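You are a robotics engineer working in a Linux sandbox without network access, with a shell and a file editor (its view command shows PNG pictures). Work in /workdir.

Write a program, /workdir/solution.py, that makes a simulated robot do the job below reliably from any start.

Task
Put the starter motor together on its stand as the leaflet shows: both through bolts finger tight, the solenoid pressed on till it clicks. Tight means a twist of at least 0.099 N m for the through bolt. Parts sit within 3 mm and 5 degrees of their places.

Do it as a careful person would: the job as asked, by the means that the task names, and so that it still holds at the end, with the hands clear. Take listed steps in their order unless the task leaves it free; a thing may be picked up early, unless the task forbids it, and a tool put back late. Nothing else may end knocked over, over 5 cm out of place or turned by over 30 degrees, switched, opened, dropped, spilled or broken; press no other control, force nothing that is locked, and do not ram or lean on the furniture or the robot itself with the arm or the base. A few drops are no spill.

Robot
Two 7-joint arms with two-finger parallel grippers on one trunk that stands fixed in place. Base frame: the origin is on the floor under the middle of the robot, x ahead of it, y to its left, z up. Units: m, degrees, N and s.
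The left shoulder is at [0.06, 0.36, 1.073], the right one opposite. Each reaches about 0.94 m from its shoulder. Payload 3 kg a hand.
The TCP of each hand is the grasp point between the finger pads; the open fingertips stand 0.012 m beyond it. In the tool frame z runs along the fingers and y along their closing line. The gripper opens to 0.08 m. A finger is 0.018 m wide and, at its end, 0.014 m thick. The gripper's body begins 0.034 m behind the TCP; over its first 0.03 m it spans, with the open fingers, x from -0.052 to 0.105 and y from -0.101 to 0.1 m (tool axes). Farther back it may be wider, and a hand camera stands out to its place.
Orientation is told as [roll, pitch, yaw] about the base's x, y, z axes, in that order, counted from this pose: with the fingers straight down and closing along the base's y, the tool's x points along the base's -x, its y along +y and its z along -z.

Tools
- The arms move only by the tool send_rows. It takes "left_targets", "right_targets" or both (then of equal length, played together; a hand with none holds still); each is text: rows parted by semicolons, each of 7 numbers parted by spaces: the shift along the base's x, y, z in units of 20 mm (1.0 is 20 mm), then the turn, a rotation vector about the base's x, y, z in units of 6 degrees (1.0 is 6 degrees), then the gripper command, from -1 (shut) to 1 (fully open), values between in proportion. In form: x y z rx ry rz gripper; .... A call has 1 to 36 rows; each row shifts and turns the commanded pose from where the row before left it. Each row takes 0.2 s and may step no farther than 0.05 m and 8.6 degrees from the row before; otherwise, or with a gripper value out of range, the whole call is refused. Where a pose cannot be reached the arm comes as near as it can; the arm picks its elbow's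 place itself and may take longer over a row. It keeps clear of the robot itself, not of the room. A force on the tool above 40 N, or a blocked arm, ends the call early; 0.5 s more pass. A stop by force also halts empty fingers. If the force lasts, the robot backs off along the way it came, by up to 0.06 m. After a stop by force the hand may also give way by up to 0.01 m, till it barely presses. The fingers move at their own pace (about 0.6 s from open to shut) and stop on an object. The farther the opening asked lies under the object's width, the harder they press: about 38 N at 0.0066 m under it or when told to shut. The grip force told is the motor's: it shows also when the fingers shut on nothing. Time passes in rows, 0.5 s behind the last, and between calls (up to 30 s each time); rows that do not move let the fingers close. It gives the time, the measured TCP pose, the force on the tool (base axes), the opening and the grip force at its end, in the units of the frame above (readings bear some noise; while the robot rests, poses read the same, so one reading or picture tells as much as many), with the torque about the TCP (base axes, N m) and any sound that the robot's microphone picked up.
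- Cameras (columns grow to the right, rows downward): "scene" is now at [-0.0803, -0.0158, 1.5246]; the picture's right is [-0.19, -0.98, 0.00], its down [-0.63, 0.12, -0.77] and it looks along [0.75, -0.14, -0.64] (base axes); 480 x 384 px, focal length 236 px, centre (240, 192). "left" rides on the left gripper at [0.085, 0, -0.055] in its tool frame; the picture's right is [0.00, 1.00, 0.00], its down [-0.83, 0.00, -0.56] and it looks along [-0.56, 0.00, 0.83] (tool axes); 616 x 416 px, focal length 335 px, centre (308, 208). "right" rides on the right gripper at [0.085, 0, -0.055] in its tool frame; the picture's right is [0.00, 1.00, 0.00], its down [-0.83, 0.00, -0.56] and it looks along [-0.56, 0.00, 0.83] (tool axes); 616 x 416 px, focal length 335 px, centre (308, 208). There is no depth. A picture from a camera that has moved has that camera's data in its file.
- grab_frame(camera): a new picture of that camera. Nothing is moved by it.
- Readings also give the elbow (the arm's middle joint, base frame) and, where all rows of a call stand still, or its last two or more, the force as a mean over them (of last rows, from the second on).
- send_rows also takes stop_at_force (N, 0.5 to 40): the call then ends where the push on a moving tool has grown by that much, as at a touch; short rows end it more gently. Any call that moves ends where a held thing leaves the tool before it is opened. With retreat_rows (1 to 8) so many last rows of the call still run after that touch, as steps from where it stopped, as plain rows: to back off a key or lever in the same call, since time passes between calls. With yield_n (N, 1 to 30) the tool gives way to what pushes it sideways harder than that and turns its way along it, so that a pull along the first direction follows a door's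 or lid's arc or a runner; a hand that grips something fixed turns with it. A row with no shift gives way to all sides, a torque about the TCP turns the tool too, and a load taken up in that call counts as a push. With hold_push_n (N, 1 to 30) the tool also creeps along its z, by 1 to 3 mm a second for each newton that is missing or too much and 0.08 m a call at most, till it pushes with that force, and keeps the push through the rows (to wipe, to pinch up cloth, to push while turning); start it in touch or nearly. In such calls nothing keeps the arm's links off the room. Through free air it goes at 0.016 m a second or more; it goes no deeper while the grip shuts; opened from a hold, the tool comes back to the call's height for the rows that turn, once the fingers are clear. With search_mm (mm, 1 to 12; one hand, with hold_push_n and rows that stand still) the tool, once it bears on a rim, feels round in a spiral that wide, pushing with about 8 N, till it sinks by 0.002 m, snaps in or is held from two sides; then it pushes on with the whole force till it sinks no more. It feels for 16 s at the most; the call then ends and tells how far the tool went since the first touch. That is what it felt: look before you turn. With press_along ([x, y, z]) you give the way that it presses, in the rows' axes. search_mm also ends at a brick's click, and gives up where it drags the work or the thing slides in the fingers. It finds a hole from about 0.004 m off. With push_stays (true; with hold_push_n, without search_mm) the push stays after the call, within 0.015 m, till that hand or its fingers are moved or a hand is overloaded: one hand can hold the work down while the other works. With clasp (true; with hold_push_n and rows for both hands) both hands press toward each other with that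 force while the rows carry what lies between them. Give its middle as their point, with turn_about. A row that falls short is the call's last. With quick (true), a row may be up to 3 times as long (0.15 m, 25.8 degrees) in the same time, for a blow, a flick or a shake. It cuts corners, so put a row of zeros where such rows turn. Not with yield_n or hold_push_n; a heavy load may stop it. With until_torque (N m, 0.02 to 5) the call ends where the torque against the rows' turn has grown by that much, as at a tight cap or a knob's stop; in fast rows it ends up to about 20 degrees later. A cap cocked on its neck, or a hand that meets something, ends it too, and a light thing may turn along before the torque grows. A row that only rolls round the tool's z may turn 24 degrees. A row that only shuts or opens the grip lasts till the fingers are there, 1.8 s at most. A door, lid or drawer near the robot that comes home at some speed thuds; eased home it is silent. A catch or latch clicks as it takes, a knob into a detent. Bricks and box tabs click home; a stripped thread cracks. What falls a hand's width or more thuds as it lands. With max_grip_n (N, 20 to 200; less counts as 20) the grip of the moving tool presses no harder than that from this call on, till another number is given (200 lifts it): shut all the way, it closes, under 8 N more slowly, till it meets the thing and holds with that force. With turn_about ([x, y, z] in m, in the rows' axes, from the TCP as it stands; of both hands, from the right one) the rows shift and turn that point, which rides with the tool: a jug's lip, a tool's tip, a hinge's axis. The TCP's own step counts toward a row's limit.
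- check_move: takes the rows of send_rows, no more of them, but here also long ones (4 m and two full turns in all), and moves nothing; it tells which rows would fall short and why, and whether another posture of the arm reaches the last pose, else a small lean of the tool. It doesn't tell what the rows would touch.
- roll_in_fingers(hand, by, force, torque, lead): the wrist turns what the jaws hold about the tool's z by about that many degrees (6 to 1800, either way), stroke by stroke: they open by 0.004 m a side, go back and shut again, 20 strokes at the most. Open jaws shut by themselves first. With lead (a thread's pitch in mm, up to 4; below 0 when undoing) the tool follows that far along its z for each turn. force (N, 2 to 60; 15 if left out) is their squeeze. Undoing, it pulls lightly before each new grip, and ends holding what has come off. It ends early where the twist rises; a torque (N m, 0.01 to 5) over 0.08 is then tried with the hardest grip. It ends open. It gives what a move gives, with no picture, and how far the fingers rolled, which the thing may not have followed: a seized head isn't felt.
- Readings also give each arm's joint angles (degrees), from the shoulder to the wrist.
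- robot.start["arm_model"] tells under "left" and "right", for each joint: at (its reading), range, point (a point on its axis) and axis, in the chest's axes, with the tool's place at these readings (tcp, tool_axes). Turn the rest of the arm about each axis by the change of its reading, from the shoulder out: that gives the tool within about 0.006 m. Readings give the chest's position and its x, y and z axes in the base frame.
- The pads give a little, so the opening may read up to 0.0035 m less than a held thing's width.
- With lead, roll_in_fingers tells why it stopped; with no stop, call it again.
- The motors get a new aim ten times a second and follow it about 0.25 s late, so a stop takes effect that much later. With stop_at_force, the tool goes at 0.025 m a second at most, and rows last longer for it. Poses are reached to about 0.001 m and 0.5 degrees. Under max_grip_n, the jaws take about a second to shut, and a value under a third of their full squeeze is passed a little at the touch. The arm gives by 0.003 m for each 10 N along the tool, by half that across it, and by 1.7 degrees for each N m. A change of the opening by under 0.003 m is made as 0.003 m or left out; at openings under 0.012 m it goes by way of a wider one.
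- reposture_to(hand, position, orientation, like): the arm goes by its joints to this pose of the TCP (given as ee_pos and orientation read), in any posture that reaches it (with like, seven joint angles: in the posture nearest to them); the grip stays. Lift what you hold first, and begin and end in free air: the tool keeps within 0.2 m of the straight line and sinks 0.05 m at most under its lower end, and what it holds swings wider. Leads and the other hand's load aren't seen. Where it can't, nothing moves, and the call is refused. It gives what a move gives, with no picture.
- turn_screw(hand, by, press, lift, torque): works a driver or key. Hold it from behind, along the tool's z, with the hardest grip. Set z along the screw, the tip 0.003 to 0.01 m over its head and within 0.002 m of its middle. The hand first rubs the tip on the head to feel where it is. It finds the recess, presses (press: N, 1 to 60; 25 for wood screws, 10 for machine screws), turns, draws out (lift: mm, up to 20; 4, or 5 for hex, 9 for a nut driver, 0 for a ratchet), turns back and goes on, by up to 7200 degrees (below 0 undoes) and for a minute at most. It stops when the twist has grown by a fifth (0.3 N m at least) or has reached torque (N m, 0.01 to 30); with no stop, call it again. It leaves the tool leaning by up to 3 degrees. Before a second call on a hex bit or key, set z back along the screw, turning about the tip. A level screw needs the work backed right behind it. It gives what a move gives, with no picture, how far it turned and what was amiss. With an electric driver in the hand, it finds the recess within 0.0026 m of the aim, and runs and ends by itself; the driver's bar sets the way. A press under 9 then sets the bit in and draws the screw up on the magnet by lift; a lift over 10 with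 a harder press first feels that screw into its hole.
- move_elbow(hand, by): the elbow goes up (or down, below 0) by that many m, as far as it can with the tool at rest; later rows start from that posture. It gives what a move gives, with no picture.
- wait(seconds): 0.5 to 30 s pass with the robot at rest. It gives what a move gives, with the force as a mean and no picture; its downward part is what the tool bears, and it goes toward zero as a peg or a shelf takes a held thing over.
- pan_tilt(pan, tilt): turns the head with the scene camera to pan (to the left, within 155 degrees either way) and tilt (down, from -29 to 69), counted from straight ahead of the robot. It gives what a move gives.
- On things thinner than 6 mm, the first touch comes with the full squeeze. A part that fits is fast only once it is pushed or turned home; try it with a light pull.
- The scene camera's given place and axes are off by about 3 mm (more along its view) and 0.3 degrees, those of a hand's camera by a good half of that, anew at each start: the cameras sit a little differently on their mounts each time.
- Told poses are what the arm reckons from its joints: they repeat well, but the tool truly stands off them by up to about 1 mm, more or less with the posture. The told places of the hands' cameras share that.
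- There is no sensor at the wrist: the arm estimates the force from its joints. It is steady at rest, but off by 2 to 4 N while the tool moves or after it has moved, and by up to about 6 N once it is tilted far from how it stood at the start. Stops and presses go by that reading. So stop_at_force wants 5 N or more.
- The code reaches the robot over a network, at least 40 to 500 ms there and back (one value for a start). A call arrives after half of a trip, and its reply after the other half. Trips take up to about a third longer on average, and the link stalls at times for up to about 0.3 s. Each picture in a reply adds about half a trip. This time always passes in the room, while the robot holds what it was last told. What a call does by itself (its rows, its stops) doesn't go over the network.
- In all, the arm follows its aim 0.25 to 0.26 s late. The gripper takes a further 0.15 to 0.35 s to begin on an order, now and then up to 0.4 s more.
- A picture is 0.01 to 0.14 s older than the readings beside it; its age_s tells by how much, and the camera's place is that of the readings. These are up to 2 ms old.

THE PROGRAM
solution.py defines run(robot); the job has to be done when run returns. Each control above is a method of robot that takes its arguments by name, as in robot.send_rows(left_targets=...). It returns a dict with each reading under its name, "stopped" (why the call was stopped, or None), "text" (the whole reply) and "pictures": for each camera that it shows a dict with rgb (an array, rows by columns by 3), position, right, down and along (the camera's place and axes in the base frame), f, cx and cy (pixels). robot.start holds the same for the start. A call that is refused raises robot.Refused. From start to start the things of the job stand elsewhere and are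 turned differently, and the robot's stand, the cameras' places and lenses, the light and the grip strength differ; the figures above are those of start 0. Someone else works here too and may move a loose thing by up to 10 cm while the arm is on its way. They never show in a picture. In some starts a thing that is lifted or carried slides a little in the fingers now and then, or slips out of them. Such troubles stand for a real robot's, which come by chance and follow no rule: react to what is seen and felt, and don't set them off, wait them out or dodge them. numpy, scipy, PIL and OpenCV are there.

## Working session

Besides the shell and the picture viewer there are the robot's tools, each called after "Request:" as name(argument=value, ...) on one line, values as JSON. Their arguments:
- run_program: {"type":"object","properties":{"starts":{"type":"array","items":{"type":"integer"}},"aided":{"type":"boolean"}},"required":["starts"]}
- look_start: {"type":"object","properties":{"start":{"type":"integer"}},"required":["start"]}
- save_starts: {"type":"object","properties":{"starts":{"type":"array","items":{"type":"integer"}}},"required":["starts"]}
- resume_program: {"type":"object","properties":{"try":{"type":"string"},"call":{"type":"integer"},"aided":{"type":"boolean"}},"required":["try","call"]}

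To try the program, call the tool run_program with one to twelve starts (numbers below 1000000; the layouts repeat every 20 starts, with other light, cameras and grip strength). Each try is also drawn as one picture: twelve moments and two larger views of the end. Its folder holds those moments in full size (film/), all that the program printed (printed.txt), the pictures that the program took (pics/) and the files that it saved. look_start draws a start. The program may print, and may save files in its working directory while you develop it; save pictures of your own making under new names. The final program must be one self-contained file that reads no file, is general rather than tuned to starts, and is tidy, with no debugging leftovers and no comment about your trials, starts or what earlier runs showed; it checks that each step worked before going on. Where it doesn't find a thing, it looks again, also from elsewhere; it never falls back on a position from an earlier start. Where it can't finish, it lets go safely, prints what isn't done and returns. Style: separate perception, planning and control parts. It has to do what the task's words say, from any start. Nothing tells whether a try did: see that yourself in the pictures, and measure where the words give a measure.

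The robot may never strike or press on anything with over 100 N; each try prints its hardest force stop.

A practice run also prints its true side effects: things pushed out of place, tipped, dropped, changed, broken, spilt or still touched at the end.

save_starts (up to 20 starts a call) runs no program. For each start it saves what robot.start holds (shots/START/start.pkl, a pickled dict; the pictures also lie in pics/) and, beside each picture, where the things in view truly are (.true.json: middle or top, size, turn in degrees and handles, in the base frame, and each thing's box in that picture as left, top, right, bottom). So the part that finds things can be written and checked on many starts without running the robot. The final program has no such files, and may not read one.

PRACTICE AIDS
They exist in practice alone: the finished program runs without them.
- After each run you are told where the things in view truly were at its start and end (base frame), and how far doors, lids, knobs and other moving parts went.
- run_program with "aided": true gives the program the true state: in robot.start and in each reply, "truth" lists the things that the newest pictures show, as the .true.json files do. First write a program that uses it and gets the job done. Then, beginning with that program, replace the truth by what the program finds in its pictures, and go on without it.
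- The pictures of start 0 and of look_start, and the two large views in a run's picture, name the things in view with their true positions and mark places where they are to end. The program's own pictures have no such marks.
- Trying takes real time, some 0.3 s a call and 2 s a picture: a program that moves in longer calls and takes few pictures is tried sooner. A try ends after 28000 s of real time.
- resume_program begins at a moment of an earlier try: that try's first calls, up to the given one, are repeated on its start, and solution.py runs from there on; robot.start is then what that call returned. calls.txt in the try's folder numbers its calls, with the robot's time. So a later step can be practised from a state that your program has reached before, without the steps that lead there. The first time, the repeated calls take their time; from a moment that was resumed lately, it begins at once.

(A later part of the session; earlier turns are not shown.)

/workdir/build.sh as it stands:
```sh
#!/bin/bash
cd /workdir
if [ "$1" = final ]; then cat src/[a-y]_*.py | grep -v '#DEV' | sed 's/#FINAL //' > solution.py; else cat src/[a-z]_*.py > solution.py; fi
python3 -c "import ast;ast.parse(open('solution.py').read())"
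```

```bash
cd /workdir; cat src/b_tparts.py src/z_dev.py summ.sh
```

```text
MAIN_BORE = (0, 0, [(34, -30, SOFT), (34, 4), (31.7, 4), (30.5, 2.5), (30.5, -0.9), (22.9, -0.9), (20.8, -2.9),
                    (20.8, -30, SOFT)])
HOUSING_BORE = Shape(MAIN_BORE)
HOUSING = Shape(
    MAIN_BORE,
    (0, SOLENOID_OFFSET, [(26, -34, SOFT), (26, 4), (23.7, 4), (22.5, 2.5), (22.5, -1), (6, -1), (4.5, -2.6),
                          (4.5, -34, SOFT)]),
    *around(BOLT_CIRCLE, 2, [(8.5, -34, SOFT), (8.5, 4), (5.5, 4), (3.1, 1.8), (3.1, -34, SOFT)]), period=360)

LUGS = Shape(*[(x, y, [(0, -40), (13, -40), (13, -24), (0, -24)]) for x, y in ((47, 27), (-47, 27), (36, 18), (-36, 18))])

PINION = Shape((0, 0, [(12, 0, SOFT), (12, 14, SOFT), (18.3, 14), (19.8, 16), (19.8, 32.2), (18.3, 34), (13, 34),
                       (13, 46), (8.7, 46), (6.4, 44), (6.4, 0)]))

RING = Shape((0, 0, [(30, 1), (30, 24.5), (22, 24.5, SOFT), (22, 4.8, SOFT), (8.2, 4.8), (6.5, 3.4), (6.5, 0)]))

CARRIER = Shape((0, 0, [(0, 0), (6, 0, SOFT), (6, 73, SOFT), (20.75, 73), (20.75, 77), (0, 77)]),
                *around(PIN_CIRCLE, 3, [(0, 77), (2.75, 77), (2.75, 88, SOFT), (1.3, 91), (0, 91)]), period=120)

PLANET = Shape((0, 0, [(8.8, 0), (8.8, 13), (3.05, 13), (3.05, 0, SOFT)]))

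GEAR_COVER = Shape((0, 0, [(33.5, 0), (33.5, 10.3), (31.7, 10.3), (30.5, 8.6), (30.5, 6.5), (11, 6.5), (11, 18.5),
                           (8, 18.5), (6.3, 16.6), (6.3, 0, SOFT)]))

ARMATURE = Shape((0, 0, [(0, 0), (5.5, 0, SOFT), (5.5, 28, SOFT), (17, 28, SOFT), (21, 36, SOFT), (22.9, 38), (22.9, 70),
                         (21, 70, SOFT), (16, 77.5, SOFT), (12.7, 77.5), (12.7, 94), (4.5, 94), (4.5, 103.2),
                         (2.9, 105.5), (0, 105.5)]))

YOKE = Shape((0, 0, [(30, 1.6), (30, 67.6), (26.8, 68.2), (26.8, 0, SOFT)]))

BRUSH_HOLDER = Shape((0, 0, [(23.5, 0), (23.5, 4, SOFT), (30, 4), (30, 7), (23, 7), (23, 16), (13.5, 16),
                             (13.5, 0, SOFT)]),
                     lines=repeated(4, [(14.5, 5, 16.3), (22, 5, 16.3)], [(14.5, -5, 16.3), (22, -5, 16.3)]), period=90)

END_COVER = Shape((0, 0, [(26.4, 0), (30, 0), (30, 20), (11, 20), (11, 28.7), (9, 30.5), (0, 30.5), (0, 15), (24.5, 15, SOFT),
                          (24.5, 2)]),
                  *around(BOLT_CIRCLE, 2, [(8.5, 7), (8.5, 23), (4.9, 23), (3.3, 21.3), (3.3, 7, SOFT)]), period=180)

HEAD_PROFILE = [(7.85, 124.1), (7.85, 125.8), *[(6.4, z, SOFT) for z in (125.8, 128, 130.5, 133, 135)], (0, 135)]
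HEXAGON = repeated(6, [(-3.75, 6.5, 135), (3.75, 6.5, 135)], [(7.5, 0, 127), (7.5, 0, 134)])
BOLT = Shape((0, 0, [(0, 0), (1.5, 0, SOFT), (2.5, 1.2), (2.5, 18), (2.5, 124.1, SOFT), *HEAD_PROFILE]),
             lines=HEXAGON, period=60)
BOLT_HEAD_ONLY = Shape((0, 0, [(0, 124.1), *HEAD_PROFILE]), lines=HEXAGON, period=60)
BOLT_END_ONLY = Shape((0, 0, [(0, 5), (2.5, 5, SOFT), (2.5, 18), (2.5, 45, SOFT), (0, 45)]))
BOLT_HEAD, BOLT_THREAD = 130 * MM, 18 * MM
THREAD_PITCH, THREAD_TRAVEL = 1.0 * MM, 5.1 * MM

PLUNGER = Shape((0, 0, [(0, 0), (3.5, 0, SOFT), (3.5, 15, SOFT), (10, 15), (10, 47.5), (8, 49.7), (0, 49.7)]))

SOLENOID = Shape((0, 0, [(12.3, 0), (21.8, 1.5), (21.8, 49), (20.9, 49, SOFT), (20.9, 59.4), (18, 63), (0, 63), (0, 36),
                         (10.5, 36, SOFT), (10.5, 2, SOFT)]),
                 *around(11, 2, [(0, 63), (5.6, 63, SOFT), (5.6, 66), (3.7, 66, SOFT), (3.7, 74.4), (0, 74.4)]), period=180)

REVERSIBLE = (PLANET, YOKE)

# Colours as (warmth, hue, brightness) against the table's blue, with their tolerances.
TABLE_BLUE = ((0.0, 0.0, 0.0), (0.14, 0.08, 0.8))
STAND_RED = ((1.4, 0.36, -0.8), (0.45, 0.14, 0.9))
BRASS = ((1.2, -0.2, -0.5), (0.42, 0.11, 0.9))
BROWN = ((1.15, 0.02, -0.5), (0.35, 0.09, 0.8))
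COPPER = ((1.45, 0.12, -0.8), (0.5, 0.12, 0.8))
CREAM = ((0.56, -0.05, 0.45), (0.2, 0.06, 0.45))
ALUMINIUM = ((0.46, 0.01, 0.1), (0.18, 0.06, 0.55))
BLACK = ((0.42, 0.03, -1.2), (0.32, 0.09, 0.6))
OLIVE = ((0.65, -0.1, -0.5), (0.28, 0.08, 0.5))

COLOURS = {HOUSING: [ALUMINIUM], PINION: [BLACK, ALUMINIUM], RING: [CREAM], CARRIER: [BLACK, ALUMINIUM],
           PLANET: [BRASS], GEAR_COVER: [BRASS], ARMATURE: [BLACK, COPPER, ALUMINIUM], YOKE: [BLACK],
           BRUSH_HOLDER: [BROWN, BRASS], END_COVER: [ALUMINIUM], BOLT: [BRASS, OLIVE], PLUNGER: [ALUMINIUM],
           SOLENOID: [BLACK, OLIVE, BRASS, COPPER]}


# The stand's two plates and the housing's lugs in the housing's frame: middle, half sizes and top.
STAND_PLATES = MM * np.array([[0, 0, 69, 96, -76], [0, -16, 57, 80, -40], [0, 27, 60, 11, -28]])
TABLE_UNDER_HOUSING = 87 * MM
RACK_FLOOR = 5 * MM
STANDING_TILT = 10.0


def rack_shape(depth):
    """The piece of wooden rack round a part that stands so deep in it."""
    return Shape((0, 0, [(0, -RACK_FLOOR / MM), (30, -RACK_FLOOR / MM), (30, depth / MM), (0, depth / MM)]))


@dataclass(eq=False)
class Part:
    """One piece of the motor: how it is gripped, where it belongs and where it is.

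    `width` is what the jaws close on and `tips` the height on the part of the
    fingers' lowest point. `seat` is the place of its foot in the frame of its
    `base`, and `entry` the height over that place at which it first meets
    anything. A part that the fingers cannot follow into its bore is let go
    `short` of its seat. A `keyed` part has to be turned as in the leaflet. A
    part that cannot stand on its own is kept so deep in a `rack`. A part is
    `astray` once it has left its place unseen and may lie any way up.
    """
    name: str
    shape: Shape
    width: float = 0.0
    tips: float = 0.0
    base: "Part" = None
    seat: tuple = (0.0, 0.0, 0.0)
    entry: float = 0.0
    short: float = 0.0
    keyed: bool = False
    rack: float = 0.0
    pose: Pose = None
    installed: bool = False
    astray: bool = False

    @property
    def middle(self):
        return self.pose.apply(self.shape.middle)

    def lose(self):
        self.pose, self.installed, self.astray = None, False, True


def leaflet():
    """The housing and the parts that go on it, in the leaflet's order."""
    def part(name, shape, base, width, tips, seat, entry, short=0.0, rack=0.0, keyed=False):
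        return Part(name, shape, MM * width, MM * tips, base, MM * np.array(seat, float), MM * entry, MM * short,
                    keyed, MM * rack)

    housing = Part("nose housing", HOUSING, installed=True)
    pinion = part("pinion drive", PINION, housing, 26, 39.5, (0, 0, -48), 52, short=14)
    ring = part("ring gear", RING, housing, 60, 11, (0, 0, -1), 5)
    carrier = part("planet carrier", CARRIER, ring, 41.5, 71.5, (0, 0, -68.2), 93, short=22.5, rack=30, keyed=True)
    planets = [part("planet gear", PLANET, carrier, 17, 8, (x, y, 77), 16, short=9) for x, y, _ in around(PIN_CIRCLE, 3, ())]
    gear_cover = part("gear cover", GEAR_COVER, ring, 22, 11.3, (0, 0, 21), 5)
    armature = part("armature", ARMATURE, gear_cover, 25.4, 79.5, (0, 0, -9.7), 29, rack=30)
    yoke = part("field yoke", YOKE, gear_cover, 60, 54, (0, 0, 5.3), 90)
    brushes = part("brush holder", BRUSH_HOLDER, yoke, 46, 8.5, (0, 0, 64.4), 26, keyed=True)
    end_cover = part("end cover", END_COVER, brushes, 22, 21.5, (0, 0, 7), 18, keyed=True)
    bolts = [part("through bolt", BOLT, end_cover, 13, 127, (x, 0, -96), 121.5, short=0.4, rack=15) for x in (BOLT_CIRCLE, -BOLT_CIRCLE)]
    plunger = part("solenoid plunger", PLUNGER, housing, 20, 32, (0, SOLENOID_OFFSET, -17), 22, rack=15)
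    solenoid = part("solenoid", SOLENOID, housing, 42, 42, (0, SOLENOID_OFFSET, -1), 37, keyed=True)
    return housing, [pinion, ring, carrier, *planets, gear_cover, armature, yoke, brushes, end_cover, *bolts,
                     plunger, solenoid]


import pickle, time, traceback
DEV = dict(log=[], n=0, truth={}, ims=[], snaps={}, T=[])
_out = open('out.txt', 'w')
_print = print
def print(*a): _print(*a, file=_out, flush=True)
def dev_note(*a): print(*a)
def dev_cand(*a): pass
def dev_mm(v): return (np.asarray(v) * 1e3).round(1)
def dev_found(part, fit): print('  found', part.name, fit and (dev_mm(fit.pose.p), round(fit.pose.yaw, 1), round(fit.support, 2)))
def dev_view(hand, view, picture):
    DEV['log'].append(dict(side=hand.side, pic={k: cv2.imencode('.png', np.asarray(v))[1] if k == 'rgb' else v for k, v in picture.items() if k in ('rgb', 'f', 'cx', 'cy')}, tool=(view.tool.p, view.tool.R),
                           cam=(view.camera.p, view.camera.R), opening=view.opening, fits=[], truth=list(DEV.get('last', [])), call=DEV['n']))
    view.index = len(DEV['log']) - 1
def dev_fit(tag, part, fit, view, before):
    c = part.shape.middle if part.shape is not BOLT or tag == 'held' else UP * .13
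    print('  fit', view.index, tag, part.name, 'moved', dev_mm(fit.pose.apply(c) - before.apply(c)), rotation_vector(fit.pose.R @ before.R.T).round(1),
          'sup %.2f/%d' % (fit.support, fit.points), 'at', dev_mm(fit.pose.p), 'yaw %.1f' % fit.pose.yaw)
    DEV['log'][view.index]['fits'].append(dict(tag=tag, name=part.name, pose=(fit.pose.p, fit.pose.R), before=(before.p, before.R), support=fit.support))
def dev_truth(job, *parts, everywhere=False):
    for t in DEV.get('last', []):
        if t['name'] in [p.name for p in parts] and (everywhere or flat_distance(t['centre'], (.77, -.13)) < .07): print('  TRUTH', t['name'], t['centre'], t['foot_top_z'], 'yaw', t['yaw'], 'tilt', t['tilt'])
def dev_setback(job, part):
    print('SETBACK at call', DEV['n'], [(h.side, dev_mm(h.pose.p), h.opening) for h in job.hands]); dev_truth(job, part, everywhere=True)
_call = Link.call
def _logged(self, control, **a):
    r = _call(self, control, **a)
    ex = [l for l in r['text'].split('\n') if l.split(':')[0] not in self.robot.start and 'joints allow' not in l and 'mean force' not in l and 'as much as was asked' not in l and 'stops so far' not in l]
    if ex: print('   TEXT', ex)
    DEV['last'] = r.get('truth', [])
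    return r
Link.call = _logged
class Counted:
    def __init__(self, robot): self._r = robot; self.start = robot.start; self.Refused = robot.Refused
    def __getattr__(self, name):
        def f(**a):
            DEV['n'] += 1
            return getattr(self._r, name)(**a)
        return f
def dev_snap(job):
    P = lambda p: None if p is None else (p.p, p.R); b = job.bench
    DEV['snaps'][DEV['n']] = dict(parts=[(P(p.pose), p.installed, p.rack) for p in (b.housing, *b.parts)], racks=[(r.pose.p, r.shape.height) for r in b.racks],
        clear=b.clear_table, hands=[(P(h.aim), h.jaws, list(h.mounts), list(h.camera_offsets)) for h in job.hands])
    print('SNAP at call', DEV['n'], 'real %.0f' % (time.time() - DEV['t0']))
_init = Job.__init__
def _resumed(job, robot):
    import base64
    S, call, model = pickle.loads(base64.b64decode(DEV_RESUME))
    robot.start = dict(robot.start, arm_model=model); robot.start['pictures'] = dict.fromkeys(('left', 'right'))
    told = Hand.told_tool; Hand.told_tool = lambda *a: None
    _init(job, robot); Hand.told_tool = told; b = job.bench
    for p, (pose, inst, rack) in zip((b.housing, *b.parts), S['parts']): p.pose, p.installed, p.rack = pose and Pose(*pose), inst, rack
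    b.racks = [Part('rack', rack_shape(h), pose=upright(p), installed=True) for p, h in S['racks']]
    for h, (aim, jaws, mounts, offs) in zip(job.hands, S['hands']): h.aim, h.jaws, h.mounts, h.camera_offsets = Pose(*aim), jaws, mounts, offs
    DEV['n'] = call; b.clear_table = S.get('clear', b.clear_table)
def dev_plan(plan):
    for p in (plan, plan.onward):
        if p: print('plan', p.part.name, 'tilt %.0f' % p.part.pose.tilt, p.hand.side, 'pick', dev_mm(p.pick.p), p.pick.R[:, 2].round(2), 'swing %.0f' % swing(p.hand.shoulder, p.pick), 'w', dev_mm(p.width),
                    'place', dev_mm(p.place.p), p.place.R[:, 2].round(2), 'swing %.0f' % swing(p.hand.shoulder, p.place), 'cost %.0f' % p.cost, 'ASIDE' * p.aside, 'ONWARD' * bool(p.onward), 'real %.0f' % (time.time() - DEV['t0']))
def dev_drop(job, hand, part, route):
    if not part or not DEV_DROPS: return route
    if 'rng' not in DEV:
        DEV['rng'] = np.random.default_rng(int(abs(job.link.robot.start['left_ee_pos'][0]) * 1e4) + DEV_SEED)
        DEV['todrop'] = [job.bench.parts[i] for i in DEV['rng'].permutation(15)[:DEV_DROPS]] if isinstance(DEV_DROPS, int) else [p for p in job.bench.parts if p.name in DEV_DROPS]
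        print('WILL DROP', [p.name for p in DEV['todrop']])
    if part not in DEV['todrop'] or job.load.plan.aside or job.load.plan.onward or not job.load.origin: return route
    DEV['todrop'].remove(part); rng = DEV['rng']
    pts = [hand.aim] + route; L = np.cumsum([np.linalg.norm(b.p - a.p) for a, b in zip(pts, pts[1:])]); d = rng.uniform(.15, 1.) * L[-1]
    i = int(np.searchsorted(L, d)); way = route[:i] + [between(pts[i], pts[i + 1], 1 - (L[i] - d) / (L[i] - (L[i - 1] if i else 0)))]
    rows = hand.rows_through(way, .025, 7.5); k = max(len(rows) - 3, 0)
    hand.send(rows[:k]); hand.jaws = min(part.width + .03, .08)
    try: hand.send(rows[k:] + [np.zeros(6)] * 3)
    except Dropped: pass
    print('FORCED DROP', part.name, 'at', dev_mm((hand.pose @ job.load.held).p), 'share %.2f' % (d / L[-1]))
    hand.glide(hand.aim.raised(.04)); hand.set_jaws(0.)
    raise Dropped('forced')
DEV_DROPS = 0
DEV_SEED = 0
DEV_RESUME = None
DEV_SKIP = False
_run = run
def run(robot):
    DEV['t0'] = time.time()
    if DEV_RESUME: Job.__init__ = _resumed
    try: _run(Counted(robot))
    except Exception: print(traceback.format_exc())
    pickle.dump(DEV['log'], open('log.pkl', 'wb')); pickle.dump(DEV['snaps'], open('snaps.pkl', 'wb'))
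    print('END real %.0f' % (time.time() - DEV['t0']), 'calls', DEV['n'], 'views', len(DEV['log']))
#!/bin/bash
for d in /workdir/runs/$1*; do echo "== $(basename $d) $(grep END $d/out.txt)"; grep -E -A${2:-0} "SETBACK|trying|Stopped|Not in|Error|NOT|GONE|heard: (thud|cr)|TOUCHED|force on the tool passed" $d/out.txt | grep -v "^--" | cut -c1-190; done
```

```bash
cd /workdir; ./build.sh && tail -3 solution.py
```

```text
    except Exception: print(traceback.format_exc())
    pickle.dump(DEV['log'], open('log.pkl', 'wb')); pickle.dump(DEV['snaps'], open('snaps.pkl', 'wb'))
    print('END real %.0f' % (time.time() - DEV['t0']), 'calls', DEV['n'], 'views', len(DEV['log']))
```

Request:
run_program(starts=[8,10,12,13,1,5], aided=true)

```text
start 8: the program ran to its end; ended at 1439 s after 596 calls; force stops 0; side effects: none; picture: runs/023_start8/film.png
truly, at the start (base frame, m): pinion drive middle [0.668, -0.032, 0.763], turned -99.0 degrees; ring gear middle [0.634, 0.151, 0.752], turned -62.0 degrees; planet carrier middle [0.86, 0.06, 0.79], turned -90.0 degrees; planet gear middle [0.576, -0.129, 0.746], turned -79.0 degrees; planet gear middle [0.609, -0.076, 0.746], turned -116.0 degrees; planet gear middle [0.617, -0.144, 0.746], turned -78.0 degrees; gear cover middle [0.725, 0.194, 0.749], turned -87.0 degrees; armature middle [0.86, 0.14, 0.798], turned -90.0 degrees; field yoke middle [0.703, -0.275, 0.774], turned -92.0 degrees; brush holder middle [0.772, 0.075, 0.748], turned -61.0 degrees; end cover middle [0.739, -0.445, 0.755], turned -85.0 degrees; solenoid plunger middle [0.86, -0.305, 0.77], turned -90.0 degrees; through bolt middle [0.857, -0.36, 0.812], turned -90.0 degrees; through bolt middle [0.863, -0.415,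 0.812], turned -90.0 degrees; solenoid middle [0.6, -0.255, 0.777], turned -84.0 degrees; starter nose housing middle [0.77, -0.142, 0.79], turned -90.0 degrees
truly, at the end (base frame, m): ring gear middle [0.771, -0.12, 0.838], turned -91.0 degrees; gear cover middle [0.77, -0.119, 0.856], turned -109.0 degrees; field yoke middle [0.77, -0.119, 0.887], turned -95.0 degrees; brush holder middle [0.77, -0.119, 0.925], turned -89.0 degrees; end cover middle [0.771, -0.12, 0.939], turned -89.0 degrees; through bolt middle [0.73, -0.121, 0.89], turned -101.0 degrees; solenoid middle [0.771, -0.178, 0.863], turned -89.0 degrees

start 10: the program ran to its end; ended at 1730 s after 741 calls; force stops 0; side effects: none; picture: runs/023_start10/film.png
truly, at the start (base frame, m): pinion drive middle [0.577, 0.05, 0.763], turned -79.0 degrees; ring gear middle [0.672, 0.032, 0.752], turned -87.0 degrees; planet carrier middle [0.86, 0.06, 0.79], turned -90.0 degrees; planet gear middle [0.679, -0.17, 0.746], turned -71.0 degrees; planet gear middle [0.653, -0.043, 0.746], turned -110.0 degrees; planet gear middle [0.628, -0.22, 0.746], turned -113.0 degrees; gear cover middle [0.769, 0.143, 0.749], turned -107.0 degrees; armature middle [0.86, 0.14, 0.798], turned -90.0 degrees; field yoke middle [0.781, -0.271, 0.774], turned -61.0 degrees; brush holder middle [0.786, 0.021, 0.748], turned -70.0 degrees; end cover middle [0.638, -0.398, 0.755], turned -56.0 degrees; solenoid plunger middle [0.86, -0.305, 0.77], turned -90.0 degrees; through bolt middle [0.857, -0.36, 0.812], turned -90.0 degrees; through bolt middle [0.863, -0.415, 0.812], turned -90.0 degrees; solenoid middle [0.67, -0.272, 0.777], turned -101.0 degrees; starter nose housing middle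 [0.77, -0.142, 0.79], turned -90.0 degrees
truly, at the end (base frame, m): ring gear middle [0.771, -0.12, 0.838], turned -122.0 degrees; gear cover middle [0.771, -0.12, 0.856], turned -144.0 degrees; armature middle [0.771, -0.12, 0.889], turned -113.0 degrees; field yoke middle [0.772, -0.12, 0.887], turned -35.0 degrees; brush holder middle [0.771, -0.12, 0.925], turned -90.0 degrees; end cover middle [0.771, -0.12, 0.939], turned -90.0 degrees; solenoid plunger middle [0.771, -0.179, 0.835], turned -21.0 degrees; through bolt middle [0.729, -0.12, 0.89], turned -87.0 degrees; solenoid middle [0.771, -0.178, 0.863], turned -90.0 degrees

start 12: the program ran to its end; ended at 1524 s after 501 calls; force stops 0; side effects: none; picture: runs/023_start12/film.png
truly, at the start (base frame, m): pinion drive middle [0.571, -0.088, 0.763], turned -101.0 degrees; ring gear middle [0.601, 0.174, 0.752], turned -89.0 degrees; planet carrier middle [0.86, 0.06, 0.79], turned -90.0 degrees; planet gear middle [0.624, -0.061, 0.746], turned -81.0 degrees; planet gear middle [0.663, -0.198, 0.746], turned -54.0 degrees; planet gear middle [0.668, -0.072, 0.746], turned -121.0 degrees; gear cover middle [0.633, 0.043, 0.749], turned -75.0 degrees; armature middle [0.86, 0.14, 0.798], turned -90.0 degrees; field yoke middle [0.772, -0.267, 0.774], turned -94.0 degrees; brush holder middle [0.737, 0.028, 0.748], turned -101.0 degrees; end cover middle [0.651, -0.363, 0.755], turned -72.0 degrees; solenoid plunger middle [0.86, -0.305, 0.77], turned -90.0 degrees; through bolt middle [0.857, -0.36, 0.812], turned -90.0 degrees; through bolt middle [0.863, -0.415, 0.812], turned -90.0 degrees; solenoid middle [0.621, -0.267, 0.777], turned -125.0 degrees
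truly, at the end (base frame, m): ring gear middle [0.77, -0.121, 0.838], turned -118.0 degrees; gear cover middle [0.77, -0.121, 0.856], turned -112.0 degrees; armature middle [0.77, -0.121, 0.889], turned -113.0 degrees; field yoke middle [0.77, -0.12, 0.887], turned -38.0 degrees; brush holder middle [0.77, -0.121, 0.925], turned -89.0 degrees; end cover middle [0.77, -0.12, 0.939], turned -90.0 degrees; solenoid plunger middle [0.77, -0.178, 0.835], turned -20.0 degrees; through bolt middle [0.729, -0.121, 0.89], turned -100.0 degrees; through bolt middle [0.811, -0.121, 0.89], turned -107.0 degrees; solenoid middle [0.77, -0.179, 0.863], turned -89.0 degrees

start 13: the program ran to its end; ended at 1972 s after 811 calls; force stops 0; side effects: none; picture: runs/023_start13/film.png
truly, at the start (base frame, m): pinion drive middle [0.667, 0.026, 0.763], turned -101.0 degrees; ring gear middle [0.591, 0.083, 0.752], turned -80.0 degrees; planet carrier middle [0.86, 0.06, 0.79], turned -90.0 degrees; planet gear middle [0.684, -0.061, 0.746], turned -116.0 degrees; planet gear middle [0.573, -0.165, 0.746], turned -66.0 degrees; planet gear middle [0.652, -0.212, 0.746], turned -129.0 degrees; gear cover middle [0.763, 0.192, 0.749], turned -97.0 degrees; armature middle [0.86, 0.14, 0.798], turned -90.0 degrees; field yoke middle [0.731, -0.279, 0.774], turned -109.0 degrees; brush holder middle [0.76, 0.024, 0.748], turned -114.0 degrees; end cover middle [0.745, -0.418, 0.755], turned -87.0 degrees; solenoid plunger middle [0.86, -0.305, 0.77], turned -90.0 degrees; through bolt middle [0.857, -0.36, 0.812], turned -90.0 degrees; through bolt middle [0.863, -0.415, 0.812], turned -90.0 degrees; solenoid middle [0.602, -0.265, 0.777], turned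 -85.0 degrees; starter nose housing middle [0.77, -0.142, 0.79], turned -90.0 degrees
truly, at the end (base frame, m): ring gear middle [0.77, -0.12, 0.838], turned -104.0 degrees; gear cover middle [0.77, -0.12, 0.856], turned -110.0 degrees; field yoke middle [0.77, -0.12, 0.887], turned -137.0 degrees; brush holder middle [0.771, -0.119, 0.925], turned -90.0 degrees; end cover middle [0.771, -0.12, 0.939], turned -89.0 degrees; through bolt middle [0.729, -0.121, 0.89], turned -91.0 degrees; solenoid middle [0.771, -0.178, 0.863], turned -91.0 degrees

start 1: the program ran to its end; ended at 2181 s after 884 calls; force stops 0; side effects: none; picture: runs/023_start1/film.png
truly, at the start (base frame, m): pinion drive middle [0.601, 0.001, 0.763], turned -85.0 degrees; ring gear middle [0.617, 0.12, 0.752], turned -104.0 degrees; planet carrier middle [0.86, 0.06, 0.79], turned -90.0 degrees; planet gear middle [0.684, -0.182, 0.746], turned -69.0 degrees; planet gear middle [0.713, 0.003, 0.746], turned -109.0 degrees; planet gear middle [0.625, -0.086, 0.746], turned -107.0 degrees; gear cover middle [0.74, 0.162, 0.749], turned -97.0 degrees; armature middle [0.86, 0.14, 0.798], turned -90.0 degrees; field yoke middle [0.707, -0.296, 0.774], turned -115.0 degrees; brush holder middle [0.778, 0.04, 0.748], turned -95.0 degrees; end cover middle [0.715, -0.404, 0.755], turned -107.0 degrees; solenoid plunger middle [0.86, -0.305, 0.77], turned -90.0 degrees; through bolt middle [0.857, -0.36, 0.812], turned -90.0 degrees; through bolt middle [0.863, -0.415, 0.812], turned -90.0 degrees; solenoid middle [0.579, -0.297, 0.777], turned -77.0 degrees; starter nose housing middle [0.77, -0.142, 0.79], turned -90.0 degrees
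truly, at the end (base frame, m): ring gear middle [0.77, -0.121, 0.838], turned -126.0 degrees; gear cover middle [0.769, -0.121, 0.856], turned -119.0 degrees; field yoke middle [0.769, -0.121, 0.887], turned -107.0 degrees; brush holder middle [0.769, -0.121, 0.925], turned -90.0 degrees; end cover middle [0.769, -0.121, 0.939], turned -90.0 degrees; through bolt middle [0.729, -0.121, 0.89], turned -113.0 degrees; solenoid middle [0.77, -0.178, 0.863], turned -90.0 degrees

start 5: the program ran to its end; ended at 1238 s after 477 calls; force stops 0; side effects: none; picture: runs/023_start5/film.png
truly, at the start (base frame, m): pinion drive middle [0.643, 0.029, 0.763], turned -75.0 degrees; ring gear middle [0.616, 0.116, 0.752], turned -105.0 degrees; planet carrier middle [0.86, 0.06, 0.79], turned -90.0 degrees; planet gear middle [0.596, -0.063, 0.746], turned -80.0 degrees; planet gear middle [0.637, -0.072, 0.746], turned -62.0 degrees; planet gear middle [0.64, -0.274, 0.746], turned -116.0 degrees; gear cover middle [0.761, 0.188, 0.749], turned -87.0 degrees; armature middle [0.86, 0.14, 0.798], turned -90.0 degrees; field yoke middle [0.718, -0.283, 0.774], turned -73.0 degrees; brush holder middle [0.781, 0.031, 0.748], turned -71.0 degrees; end cover middle [0.642, -0.418, 0.755], turned -86.0 degrees; solenoid plunger middle [0.86, -0.305, 0.77], turned -90.0 degrees; through bolt middle [0.857, -0.36, 0.812], turned -90.0 degrees; through bolt middle [0.863, -0.415, 0.812], turned -90.0 degrees; solenoid middle [0.605, -0.332, 0.777], turned -59.0 degrees; starter nose housing middle [0.77, -0.142, 0.79], turned -90.0 degrees
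truly, at the end (base frame, m): ring gear middle [0.77, -0.121, 0.838], turned -127.0 degrees; gear cover middle [0.769, -0.121, 0.856], turned -109.0 degrees; armature middle [0.77, -0.121, 0.889], turned -113.0 degrees; field yoke middle [0.769, -0.122, 0.887], turned -95.0 degrees; brush holder middle [0.769, -0.122, 0.925], turned -88.0 degrees; end cover middle [0.77, -0.121, 0.939], turned -90.0 degrees; solenoid plunger middle [0.77, -0.179, 0.835], turned -37.0 degrees; through bolt middle [0.811, -0.121, 0.89], turned -85.0 degrees; through bolt middle [0.729, -0.121, 0.89], turned -132.0 degrees; solenoid middle [0.77, -0.179, 0.863], turned -88.0 degrees
```

```bash
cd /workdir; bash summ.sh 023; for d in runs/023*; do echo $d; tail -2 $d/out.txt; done
```

```text
== 023_start1 END real 3290 calls 884 views 290
planet gear: it does not go into its seat; trying again.
SETBACK at call 138 [('left', array([ 499.3,  449.7, 1050.1]), 0.0799), ('right', array([ 787.5, -119. ,  909.1]), 0.0152)]
field yoke: it slipped out of the fingers; trying again.
SETBACK at call 271 [('left', array([ 499.5,  450. , 1049.8]), 0.08), ('right', array([ 715.9, -273.2,  879.5]), 0.0048)]
through bolt: it is not in its seat; trying again.
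SETBACK at call 440 [('left', array([ 500. ,  449.3, 1049.9]), 0.08), ('right', array([ 800.7, -142.6, 1050.4]), 0.0799)]
through bolt: it does not come free; trying again.
SETBACK at call 451 [('left', array([ 500.1,  449.4, 1049.8]), 0.08), ('right', array([ 812.2, -119.8,  969.5]), 0.012)]
through bolt: it does not come free; trying again.
SETBACK at call 559 [('left', array([ 500. ,  449.5, 1050.4]), 0.08), ('right', array([ 811.4, -119.3,  968.7]), 0.012)]
through bolt: it does not come free; trying again.
SETBACK at call 664 [('left', array([ 499.9,  449.3, 1049. ]), 0.08), ('right', array([ 811.8, -118.9,  968.2]), 0.012)]
== 023_start10 END real 2804 calls 741 views 225
planet gear: the jaws did not close on it; trying again.
SETBACK at call 108 [('left', array([653.4, -41.9, 812.3]), 0.0309), ('right', array([ 499.6, -449.9, 1050.5]), 0.0799)]
planet gear: it does not go into its seat; trying again.
SETBACK at call 225 [('left', array([ 499.6,  449. , 1050. ]), 0.0799), ('right', array([ 787.4, -120.4,  912.2]), 0.0153)]
planet gear: it does not go into its seat; trying again.
SETBACK at call 285 [('left', array([ 500.3,  449.7, 1050.3]), 0.0799), ('right', array([ 786.9, -121.4,  912.7]), 0.0153)]
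planet gear: it does not go into its seat; trying again.
SETBACK at call 343 [('left', array([ 500.1,  449.8, 1050.3]), 0.0799), ('right', array([ 786.8, -120.8,  914.1]), 0.0153)]
field yoke: it slipped out of the fingers; trying again.
SETBACK at call 440 [('left', array([ 500. ,  450.9, 1050.1]), 0.0798), ('right', array([ 781.1, -262.7,  895.8]), 0.0)]
== 023_start12 END real 2493 calls 501 views 143
pinion drive: something has been moved; trying again.
SETBACK at call 28 [('left', array([ 500.4,  449.3, 1049.6]), 0.0801), ('right', array([570.7, -88.3, 843.3]), 0.0801)]
planet gear: it sits askew in the fingers; trying again.
SETBACK at call 168 [('left', array([ 499.5,  450.5, 1051. ]), 0.0801), ('right', array([ 762.4, -132.8,  911.7]), 0.0151)]
== 023_start13 END real 3188 calls 811 views 256
planet gear: it is hard to get at and has been looked at again; trying again.
SETBACK at call 131 [('left', array([ 499.4,  450. , 1050. ]), 0.0796), ('right', array([ 649.4, -219.8,  876.2]), 0.08)]
gear cover: it slipped out of the fingers; trying again.
SETBACK at call 193 [('left', array([ 769.5, -120.8,  880.4]), 0.0), ('right', array([ 499.1, -449.8, 1050.1]), 0.08)]
through bolt: it slipped out of the fingers; trying again.
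SETBACK at call 343 [('left', array([ 500.2,  450.6, 1049.9]), 0.08), ('right', array([ 853.3, -360.6,  905. ]), 0.0)]
through bolt: it is not in its seat; trying again.
SETBACK at call 411 [('left', array([ 499.2,  449.6, 1050. ]), 0.08), ('right', array([ 801.4, -144.2, 1048.8]), 0.0796)]
through bolt: it does not go into its seat; trying again.
SETBACK at call 448 [('left', array([ 499.2,  449.6, 1050.1]), 0.08), ('right', array([ 733.2, -118.5, 1112.3]), 0.0117)]
through bolt: it does not go into its seat; trying again.
SETBACK at call 514 [('left', array([ 499.8,  448.8, 1050.1]), 0.08), ('right', array([ 731.5, -118.8, 1109.4]), 0.0121)]
through bolt: it does not come free; trying again.
SETBACK at call 586 [('left', array([ 499.9,  449.5, 1050. ]), 0.08), ('right', array([ 811.7, -119.8,  969.3]), 0.0121)]
== 023_start5 END real 2242 calls 477 views 135
planet gear: it sits askew in the fingers; trying again.
SETBACK at call 100 [('left', array([ 499.8,  449. , 1049.6]), 0.0798), ('right', array([ 761.4, -133.5,  909.8]), 0.015)]
== 023_start8 END real 2423 calls 596 views 176
ring gear: something has been moved; trying again.
SETBACK at call 47 [('left', array([ 500. ,  449.7, 1050.5]), 0.08), ('right', array([634.3, 151.9, 812.3]), 0.0797)]
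armature: it slipped out of the fingers; trying again.
SETBACK at call 214 [('left', array([861. , 139. , 874.4]), 0.0), ('right', array([ 499.3, -450.7, 1050. ]), 0.0794)]
brush holder: it slipped out of the fingers; trying again.
SETBACK at call 295 [('left', array([ 500.3,  450.4, 1050.1]), 0.0797), ('right', array([771.1,  59.3, 884.9]), 0.0)]
brush holder: it is not turned as in the leaflet; trying again.
SETBACK at call 351 [('left', array([ 499.8,  449.8, 1049.2]), 0.0797), ('right', array([ 765.8, -128.4,  992.5]), 0.0797)]
runs/023_start1
The starter motor is assembled.
END real 3290 calls 884 views 290
runs/023_start10
The starter motor is assembled.
END real 2804 calls 741 views 225
runs/023_start12
The starter motor is assembled.
END real 2493 calls 501 views 143
runs/023_start13
The starter motor is assembled.
END real 3188 calls 811 views 256
runs/023_start5
The starter motor is assembled.
END real 2242 calls 477 views 135
runs/023_start8
The starter motor is assembled.
END real 2423 calls 596 views 176
```

View /workdir/runs/023_start1/film.png

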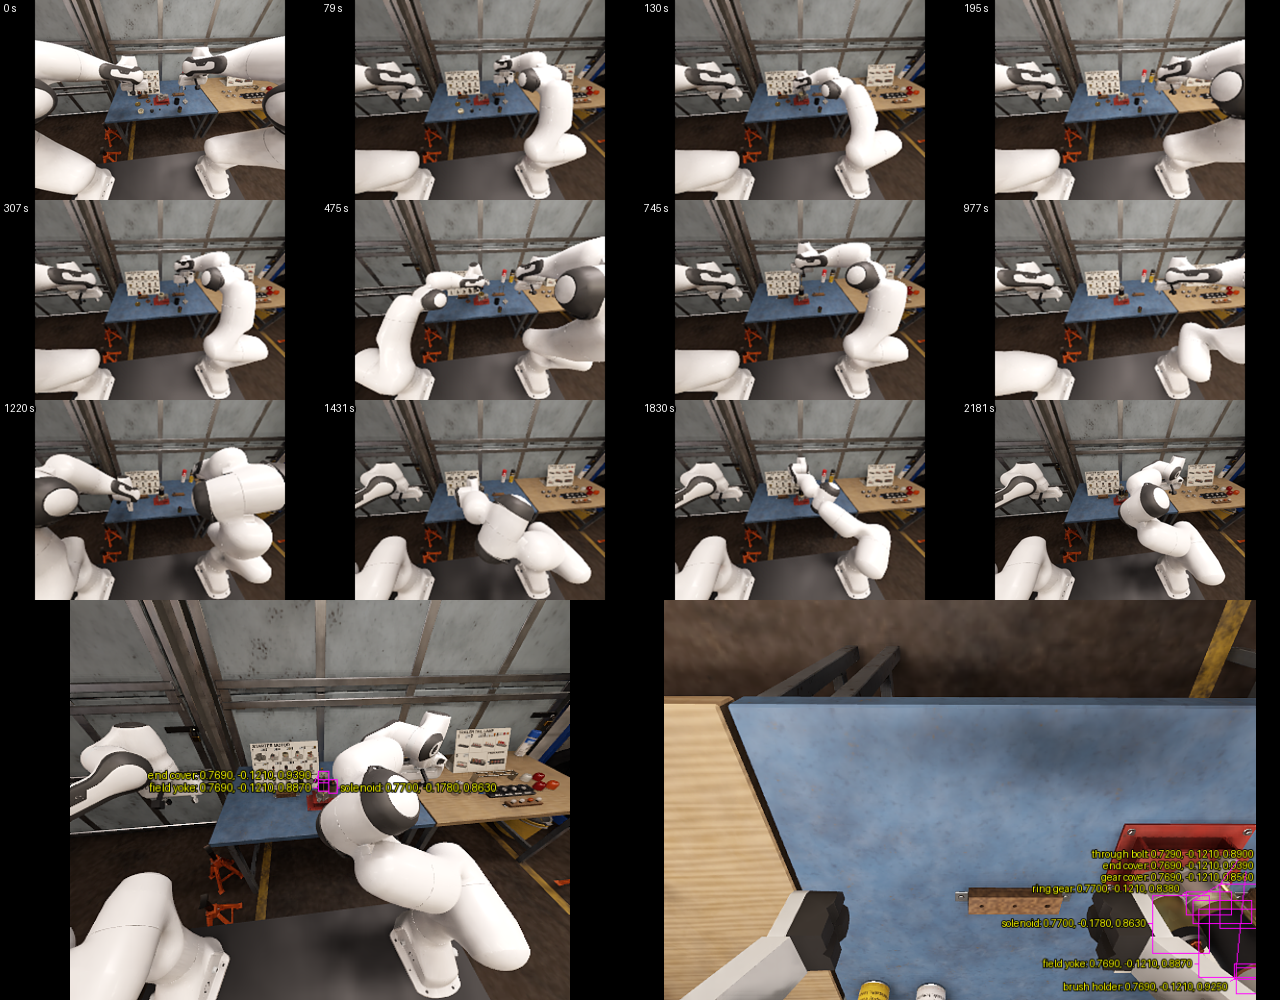

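```bash
cd /workdir; grep -v "^glide\|   check\|  found" runs/023_start1/out.txt | awk '/===== through bolt/{f=1} f' | cut -c1-210 | head -120
```

```text
===== through bolt 721.0
plan through bolt tilt 2 right pick [ 867.1 -414.7  886.5] [ 0.17  0.   -0.99] swing 4 w 13.0 place [ 731.5 -118.8  969.6] [ 0.21  0.   -0.98] swing -20 cost 28   real 870
  fit 120 hover through bolt moved [-0.4 -0.4  0.1] [0.2 0.1 1.4] sup 0.70/152 at [ 860.8 -414.3  746.1] yaw -0.3
grip [-0.1 -0.4  1.1] 13.0 0.0117 41.6 [-2.6  1.6  1.2]
   slid? 0.88 0.87 [ 0.2  0.  -0.1] [-0.   0.   0.1]
      px 0.2 0.1
  fit 121 held through bolt moved [-0.8 -0.2  0.3] [ 0.2 -0.1 -1.2] sup 0.88/178 at [ 730.  -117.7  970.5] yaw -1.2
  fit 121 base end cover moved [ 0.3  0.3 -0.1] [-0. -0. -0.] sup 0.78/316 at [ 772.8 -118.4  924.5] yaw -0.1
   slid? 0.81 0.82 [-0.2 -0.   0.1] [0. 0. 0.]
      px 0.3 0.1
  fit 122 held through bolt moved [0.2 0.  0. ] [ 0.  -0.2 -0.4] sup 0.81/178 at [ 731.6 -118.1  954.5] yaw -1.6
down False [-0.3 -0.2  0.7] [-1.9  1.4 -0.5] 0.0117
  TRUTH through bolt [0.731, -0.119, 0.896] [0.828, 0.964] yaw -89.0 tilt 1
  fit 124 yaw end cover moved [ 0.  -0.2  0.4] [-0.1  0.  -0.6] sup 0.68/912 at [ 772.9 -118.7  924.9] yaw -0.7
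  fit 123 head colour 0.90 through bolt moved [ 0.6 -0.6  0.4] [-0.1 -0.  11.1] sup 0.72/187 at [ 732.6 -119.1  829.3] yaw 11.1
   shank 1.6 0.64
   shank -1.6 0.5
  TRUTH through bolt [0.731, -0.12, 0.896] [0.828, 0.964] yaw -82.0 tilt 1
===== through bolt 768.2
plan through bolt tilt 4 right pick [ 853.9 -359.6  886.3] [ 0.27  0.   -0.96] swing -0 w 13.0 place [ 813.9 -118.7  969.9] [ 0.2   0.05 -0.98] swing -3 cost 27   real 931
  fit 126 hover through bolt moved [-0.2 -0.5  0.1] [-0.2  0.4  0.4] sup 0.73/154 at [ 861.5 -360.1  746. ] yaw 0.1
grip [ 0.2 -0.4  0.2] 13.0 0.012 42.0 [-1.9  1.8 -0.1]
   slid? 0.66 0.67 [ 0.1  0.  -0. ] [-0.   0.1 -0. ]
      px 0.2 0.1
  fit 127 held through bolt moved [ 0.  -0.1 -0.1] [0.3 0.1 0.9] sup 0.66/178 at [ 813.3 -118.   970.3] yaw 15.9
  fit 127 base end cover moved [ 0.  -0.3 -0.2] [0. 0. 0.] sup 0.81/196 at [ 772.9 -119.   924.7] yaw -0.7
   slid? 0.68 0.68 [ 1.   0.3 -0.5] [-0.1  0.3 -0.2]
      px 0.4 0.2
  fit 128 held through bolt moved [-0.4 -0.1  0.3] [ 0.1 -0.2 -0.4] sup 0.68/178 at [ 814.3 -120.   954.6] yaw 15.5
down True [-2.1 -1.3  0.4] [-9.2 -0.5  2.1] 0.012
  TRUTH through bolt [0.812, -0.12, 0.896] [0.828, 0.963] yaw -74.0 tilt 0
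   slid? 0.67 0.7 [ 1.2  0.3 -0.8] [-0.1  0.4 -0.2]
      px 0.9 0.3
  fit 130 held through bolt moved [-0.8  0.2  0.5] [ 0.4 -0.3  0.6] sup 0.67/178 at [ 813.1 -119.3  970.5] yaw 16.5
  fit 130 base end cover moved [-0.7 -0.5 -0.2] [0.  0.  0.8] sup 0.82/194 at [ 772.2 -119.5  924.5] yaw 0.2
   slid? 0.64 0.66 [ 1.9  0.6 -1.2] [-0.2  0.6 -0.1]
      px 1.2 0.4
  fit 131 held through bolt moved [-0.2 -0.   0.2] [ 0.1 -0.1 -0.3] sup 0.64/178 at [ 812.1 -120.6  953.9] yaw 16.2
   slid? 0.67 0.72 [ 1.6  0.4 -1.1] [-0.1  0.5 -0.3]
      px 1.4 0.4
  fit 132 held through bolt moved [-0.2 -0.1  0.2] [ 0.  -0.1 -0.3] sup 0.67/180 at [ 812.8 -119.8  953.7] yaw 16.2
down True [-2.8 -0.8  1.4] [-9.2 -2.1  0.5] 0.012
  TRUTH through bolt [0.812, -0.12, 0.896] [0.828, 0.963] yaw -73.0 tilt 0
   slid? 0.73 0.83 [ 0.6  0.2 -0.4] [-0.   0.2  0.1]
      px 0.5 0.2
  fit 134 held through bolt moved [ 0.7  0.3 -0.5] [ 0.  -0.3  0.6] sup 0.73/178 at [ 814.  -119.9  969.8] yaw 17.3
  fit 134 base end cover moved [ 0.1  0.1 -0. ] [0.  0.  0.2] sup 0.81/198 at [ 772.3 -119.5  924.5] yaw 0.3
   slid? 0.66 0.67 [-0.1 -0.   0.1] [-0.  0.  0.]
      px 0.2 0.1
  fit 135 held through bolt moved [-0.4  0.1  0.4] [ 0.3 -0.1 -0.3] sup 0.66/180 at [ 813.3 -119.4  954.4] yaw 17.1
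down False [-1.2 -0.6  1.2] [-2.6  3.1  0.6] 0.012
  TRUTH through bolt [0.811, -0.12, 0.896] [0.828, 0.963] yaw -73.0 tilt 0
  fit 137 yaw end cover moved [-0.6  0.1 -0.3] [ 0.2 -0.2 -0.7] sup 0.68/1018 at [ 771.8 -119.3  924.2] yaw -0.4
  fit 136 head colour 0.94 through bolt moved [-1.1 -0.3  0.6] [ 0.   0.1 16.6] sup 0.74/186 at [ 811.8 -119.7  828.9] yaw 16.6
   shank 0.8 0.74
   shank 3.2 0.61
  TRUTH through bolt [0.811, -0.12, 0.896] [0.828, 0.963] yaw -73.0 tilt 0
  TRUTH through bolt [0.729, -0.12, 0.896] [0.828, 0.963] yaw -86.0 tilt 0
through bolt: it is not in its seat; trying again.
SETBACK at call 440 [('left', array([ 500. ,  449.3, 1049.9]), 0.08), ('right', array([ 800.7, -142.6, 1050.4]), 0.0799)]
  TRUTH through bolt [0.811, -0.12, 0.896] [0.828, 0.963] yaw -73.0 tilt 0
  TRUTH through bolt [0.729, -0.12, 0.896] [0.828, 0.963] yaw -86.0 tilt 0
===== through bolt 852.8
plan through bolt tilt 0 right pick [ 812.  -119.7  969.5] [ 0.21  0.03 -0.98] swing -10 w 13.0 place [ 812.8 -119.3  969.2] [ 0.2   0.05 -0.98] swing -3 cost 37   real 1126
  fit 139 hover through bolt moved [ 0.4 -0.1 -0.1] [-0.1 -0.  -0.6] sup 0.77/92 at [ 812.4 -119.9  828.8] yaw 16.0
grip [-0.1 -0.3 -0.2] 13.0 0.0121 41.7 [-3.3  2.2 -0.6]
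through bolt: it does not come free; trying again.
SETBACK at call 451 [('left', array([ 500.1,  449.4, 1049.8]), 0.08), ('right', array([ 812.2, -119.8,  969.5]), 0.012)]
  TRUTH through bolt [0.812, -0.12, 0.896] [0.828, 0.963] yaw -83.0 tilt 0
   TEXT ['stopped in row 3 (right hand): the held thing left the tool; the commanded pose is now the measured one']
===== through bolt 876.6
   likely through bolt [array([ 530.1, -182.3,  765.4]), array([528.7, 129.6, 779.2]), array([757. , -76. , 950.6]), array([527.5, 173.5, 795.3]), array([836.9, -41.9, 839.5]), array([529.5,  10.4, 792.6]), arr
  fit 146 close 0.11 tilt 52 through bolt moved [0. 0. 0.] [0. 0. 0.] sup 0.25/653 at [ 516.7 -207.6  739.1] yaw 40.4
  fit 149 close 0.15 tilt 80 through bolt moved [0. 0. 0.] [0. 0. 0.] sup 0.25/544 at [514.7  98.8 741.3] yaw 33.5
  fit 152 close 0.11 tilt 139 through bolt moved [0. 0. 0.] [0. 0. 0.] sup 0.32/410 at [ 783.5 -105.9 1003.8] yaw 10.2
  fit 155 close 0.13 tilt 158 through bolt moved [0. 0. 0.] [0. 0. 0.] sup 0.23/462 at [475.  143.3 859.7] yaw 175.4
   likely through bolt [array([515.1, -41.4, 806.9]), array([822.3, 181.3, 800.4]), array([855. , 170.8, 787.4]), array([886.3, 199. , 783.4]), array([524.9, 332.3, 794.6]), array([526.1, 273.5, 778.9]), array(
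  fit 165 close 0.13 tilt 29 through bolt moved [0. 0. 0.] [0. 0. 0.] sup 0.26/375 at [517.  -14.6 736.8] yaw -64.3
  fit 168 close 0.14 tilt 157 through bolt moved [0. 0. 0.] [0. 0. 0.] sup 0.32/394 at [832.  135.8 858.6] yaw 10.8
  fit 171 close 0.14 tilt 154 through bolt moved [0. 0. 0.] [0. 0. 0.] sup 0.35/519 at [857.4 178.6 865.1] yaw 85.2
  fit 174 close 0.16 tilt 93 through bolt moved [0. 0. 0.] [0. 0. 0.] sup 0.48/533 at [911.  275.8 750.6] yaw -157.8
  fit 178 yaw end cover moved [-0.4  0.3 -0.2] [0.  0.1 0.8] sup 0.69/1027 at [ 771.4 -119.1  924. ] yaw 0.4
  fit 177 head colour 0.95 through bolt moved [-1.  -0.6  0.6] [ 0.1  0.2 10.4] sup 0.77/187 at [ 811.2 -119.   828.7] yaw 10.4
   shank 0.8 0.76
   shank 5.2 0.65
plan through bolt tilt 0 right pick [ 811.5 -119.1  969.3] [ 0.21  0.03 -0.98] swing -10 w 13.0 place [ 812.4 -119.1  969. ] [ 0.2   0.05 -0.98] swing -3 cost 37   real 1400
  fit 180 hover through bolt moved [-0.1 -0.4 -0. ] [-0.1 -0.  -2.1] sup 0.81/88 at [ 811.5 -119.8  828.7] yaw 8.3
grip [-0.   0.3 -0.8] 13.0 0.012 42.0 [-2.7  1.2 -0.3]
through bolt: it does not come free; trying again.
SETBACK at call 559 [('left', array([ 500. ,  449.5, 1050.4]), 0.08), ('right', array([ 811.4, -119.3,  968.7]), 0.012)]
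  TRUTH through bolt [0.812, -0.12, 0.896] [0.828, 0.963] yaw -82.0 tilt 0
   TEXT ['stopped in row 3 (right hand): the held thing left the tool; the commanded pose is now the measured one']
===== through bolt 1138.0
   likely through bolt [array([ 530.5, -175.5,  775.1]), array([527.3, 120.5, 759.3]), array([527.9, 160.5, 803.6]), array([528.7, 174.7, 780.5]), array([529.7, 136.4, 794.2]), array([785.1, -58.7, 917.6]), arr
  fit 187 close 0.12 tilt 93 through bolt moved [0. 0. 0.] [0. 0. 0.] sup 0.23/580 at [514.2 -68.  752.3] yaw 88.8
  fit 190 close 0.14 tilt 84 through bolt moved [0. 0. 0.] [0. 0. 0.] sup 0.24/577 at [515.1  87.3 738.1] yaw 30.4
  fit 193 close 0.13 tilt 135 through bolt moved [0. 0. 0.] [0. 0. 0.] sup 0.27/402 at [486.1 178.5 833.2] yaw 64.3
  fit 196 close 0.14 tilt 158 through bolt moved [0. 0. 0.] [0. 0. 0.] sup 0.23/517 at [472.2 146.9 862. ] yaw -9.2
   likely through bolt [array([521.8, 318.4, 797.9]), array([526.4, 292.8, 789.9]), array([515.9, 130.7, 808.5]), array([517.6, 152.7, 795.9]), array([518.5, 176.7, 786.7]), array([ 518.1, -179.2,  808.8]), arr
  fit 206 close 0.14 tilt 146 through bolt moved [0. 0. 0.] [0. 0. 0.] sup 0.27/541 at [473.6 220.9 847.8] yaw 35.1
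  fit 209 close 0.13 tilt 143 through bolt moved [0. 0. 0.] [0. 0. 0.] sup 0.26/581 at [476.5 197.4 843.9] yaw 37.6
  fit 212 close 0.14 tilt 88 through bolt moved [0. 0. 0.] [0. 0. 0.] sup 0.26/489 at [511.4 103.5 750.3] yaw 89.6
  fit 215 close 0.13 tilt 122 through bolt moved [0. 0. 0.] [0. 0. 0.] sup 0.26/536 at [491.4 135.3 802.8] yaw 131.5
  fit 219 yaw end cover moved [-0.4  0.2 -0.3] [-0.  -0.   0.9] sup 0.69/1027 at [ 771.  -118.8  923.7] yaw 1.3
  fit 218 head colour 0.95 through bolt moved [-0.5 -1.   0.6] [ 0.1  0.1 10. ] sup 0.79/186 at [ 811.3 -118.4  828.3] yaw 10.0
   shank 0.8 0.75
   shank 3.6 0.49
plan through bolt tilt 0 right pick [ 811.6 -118.6  969. ] [ 0.21  0.03 -0.98] swing -10 w 13.0 place [ 812.  -118.8  968.7] [ 0.2   0.05 -0.98] swing -3 cost 36   real 1650
  fit 221 hover through bolt moved [-0.  -0.6  0.1] [-0.7 -0.2 -2.9] sup 0.77/88 at [ 811.9 -120.8  828.4] yaw 7.1
grip [ 0.   0.3 -1. ] 13.0 0.012 41.9 [-3.1  0.6 -0.6]
through bolt: it does not come free; trying again.
SETBACK at call 664 [('left', array([ 499.9,  449.3, 1049. ]), 0.08), ('right', array([ 811.8, -118.9,  968.2]), 0.012)]
  TRUTH through bolt [0.812, -0.119, 0.896] [0.828, 0.963] yaw -82.0 tilt 0
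   TEXT ['stopped in row 3 (right hand): the held thing left the tool; the commanded pose is now the measured one']
===== through bolt 1388.2
   TEXT ['left hand out of reach, approached as far as the arm can: row 4 (row 4: joint 1 at its end (1 is at the shoulder); short by 0.004 m and 0.0 degrees)']
   TEXT ['left hand out of reach, approached as far as the arm can: row 1 (row 1: joint 1 at its end (1 is at the shoulder); short by 0.023 m and 0.0 degrees)']
   likely through bolt [array([530.8, -25.1, 788.6]), array([529.2, 133. , 766.5]), array([530. , 115.2, 779.4]), array([525.8, 168.3, 796.1]), array([531.8,  -0.9, 804.8]), array([531.3, 146.8, 797.4]), array(
  fit 228 close 0.13 tilt 28 through bolt moved [0. 0. 0.] [0. 0. 0.] sup 0.26/416 at [519.7  -6.  731.7] yaw -122.2
  fit 231 close 0.14 tilt 84 through bolt moved [0. 0. 0.] [0. 0. 0.] sup 0.25/570 at [517.   97.5 738.2] yaw 92.1
```

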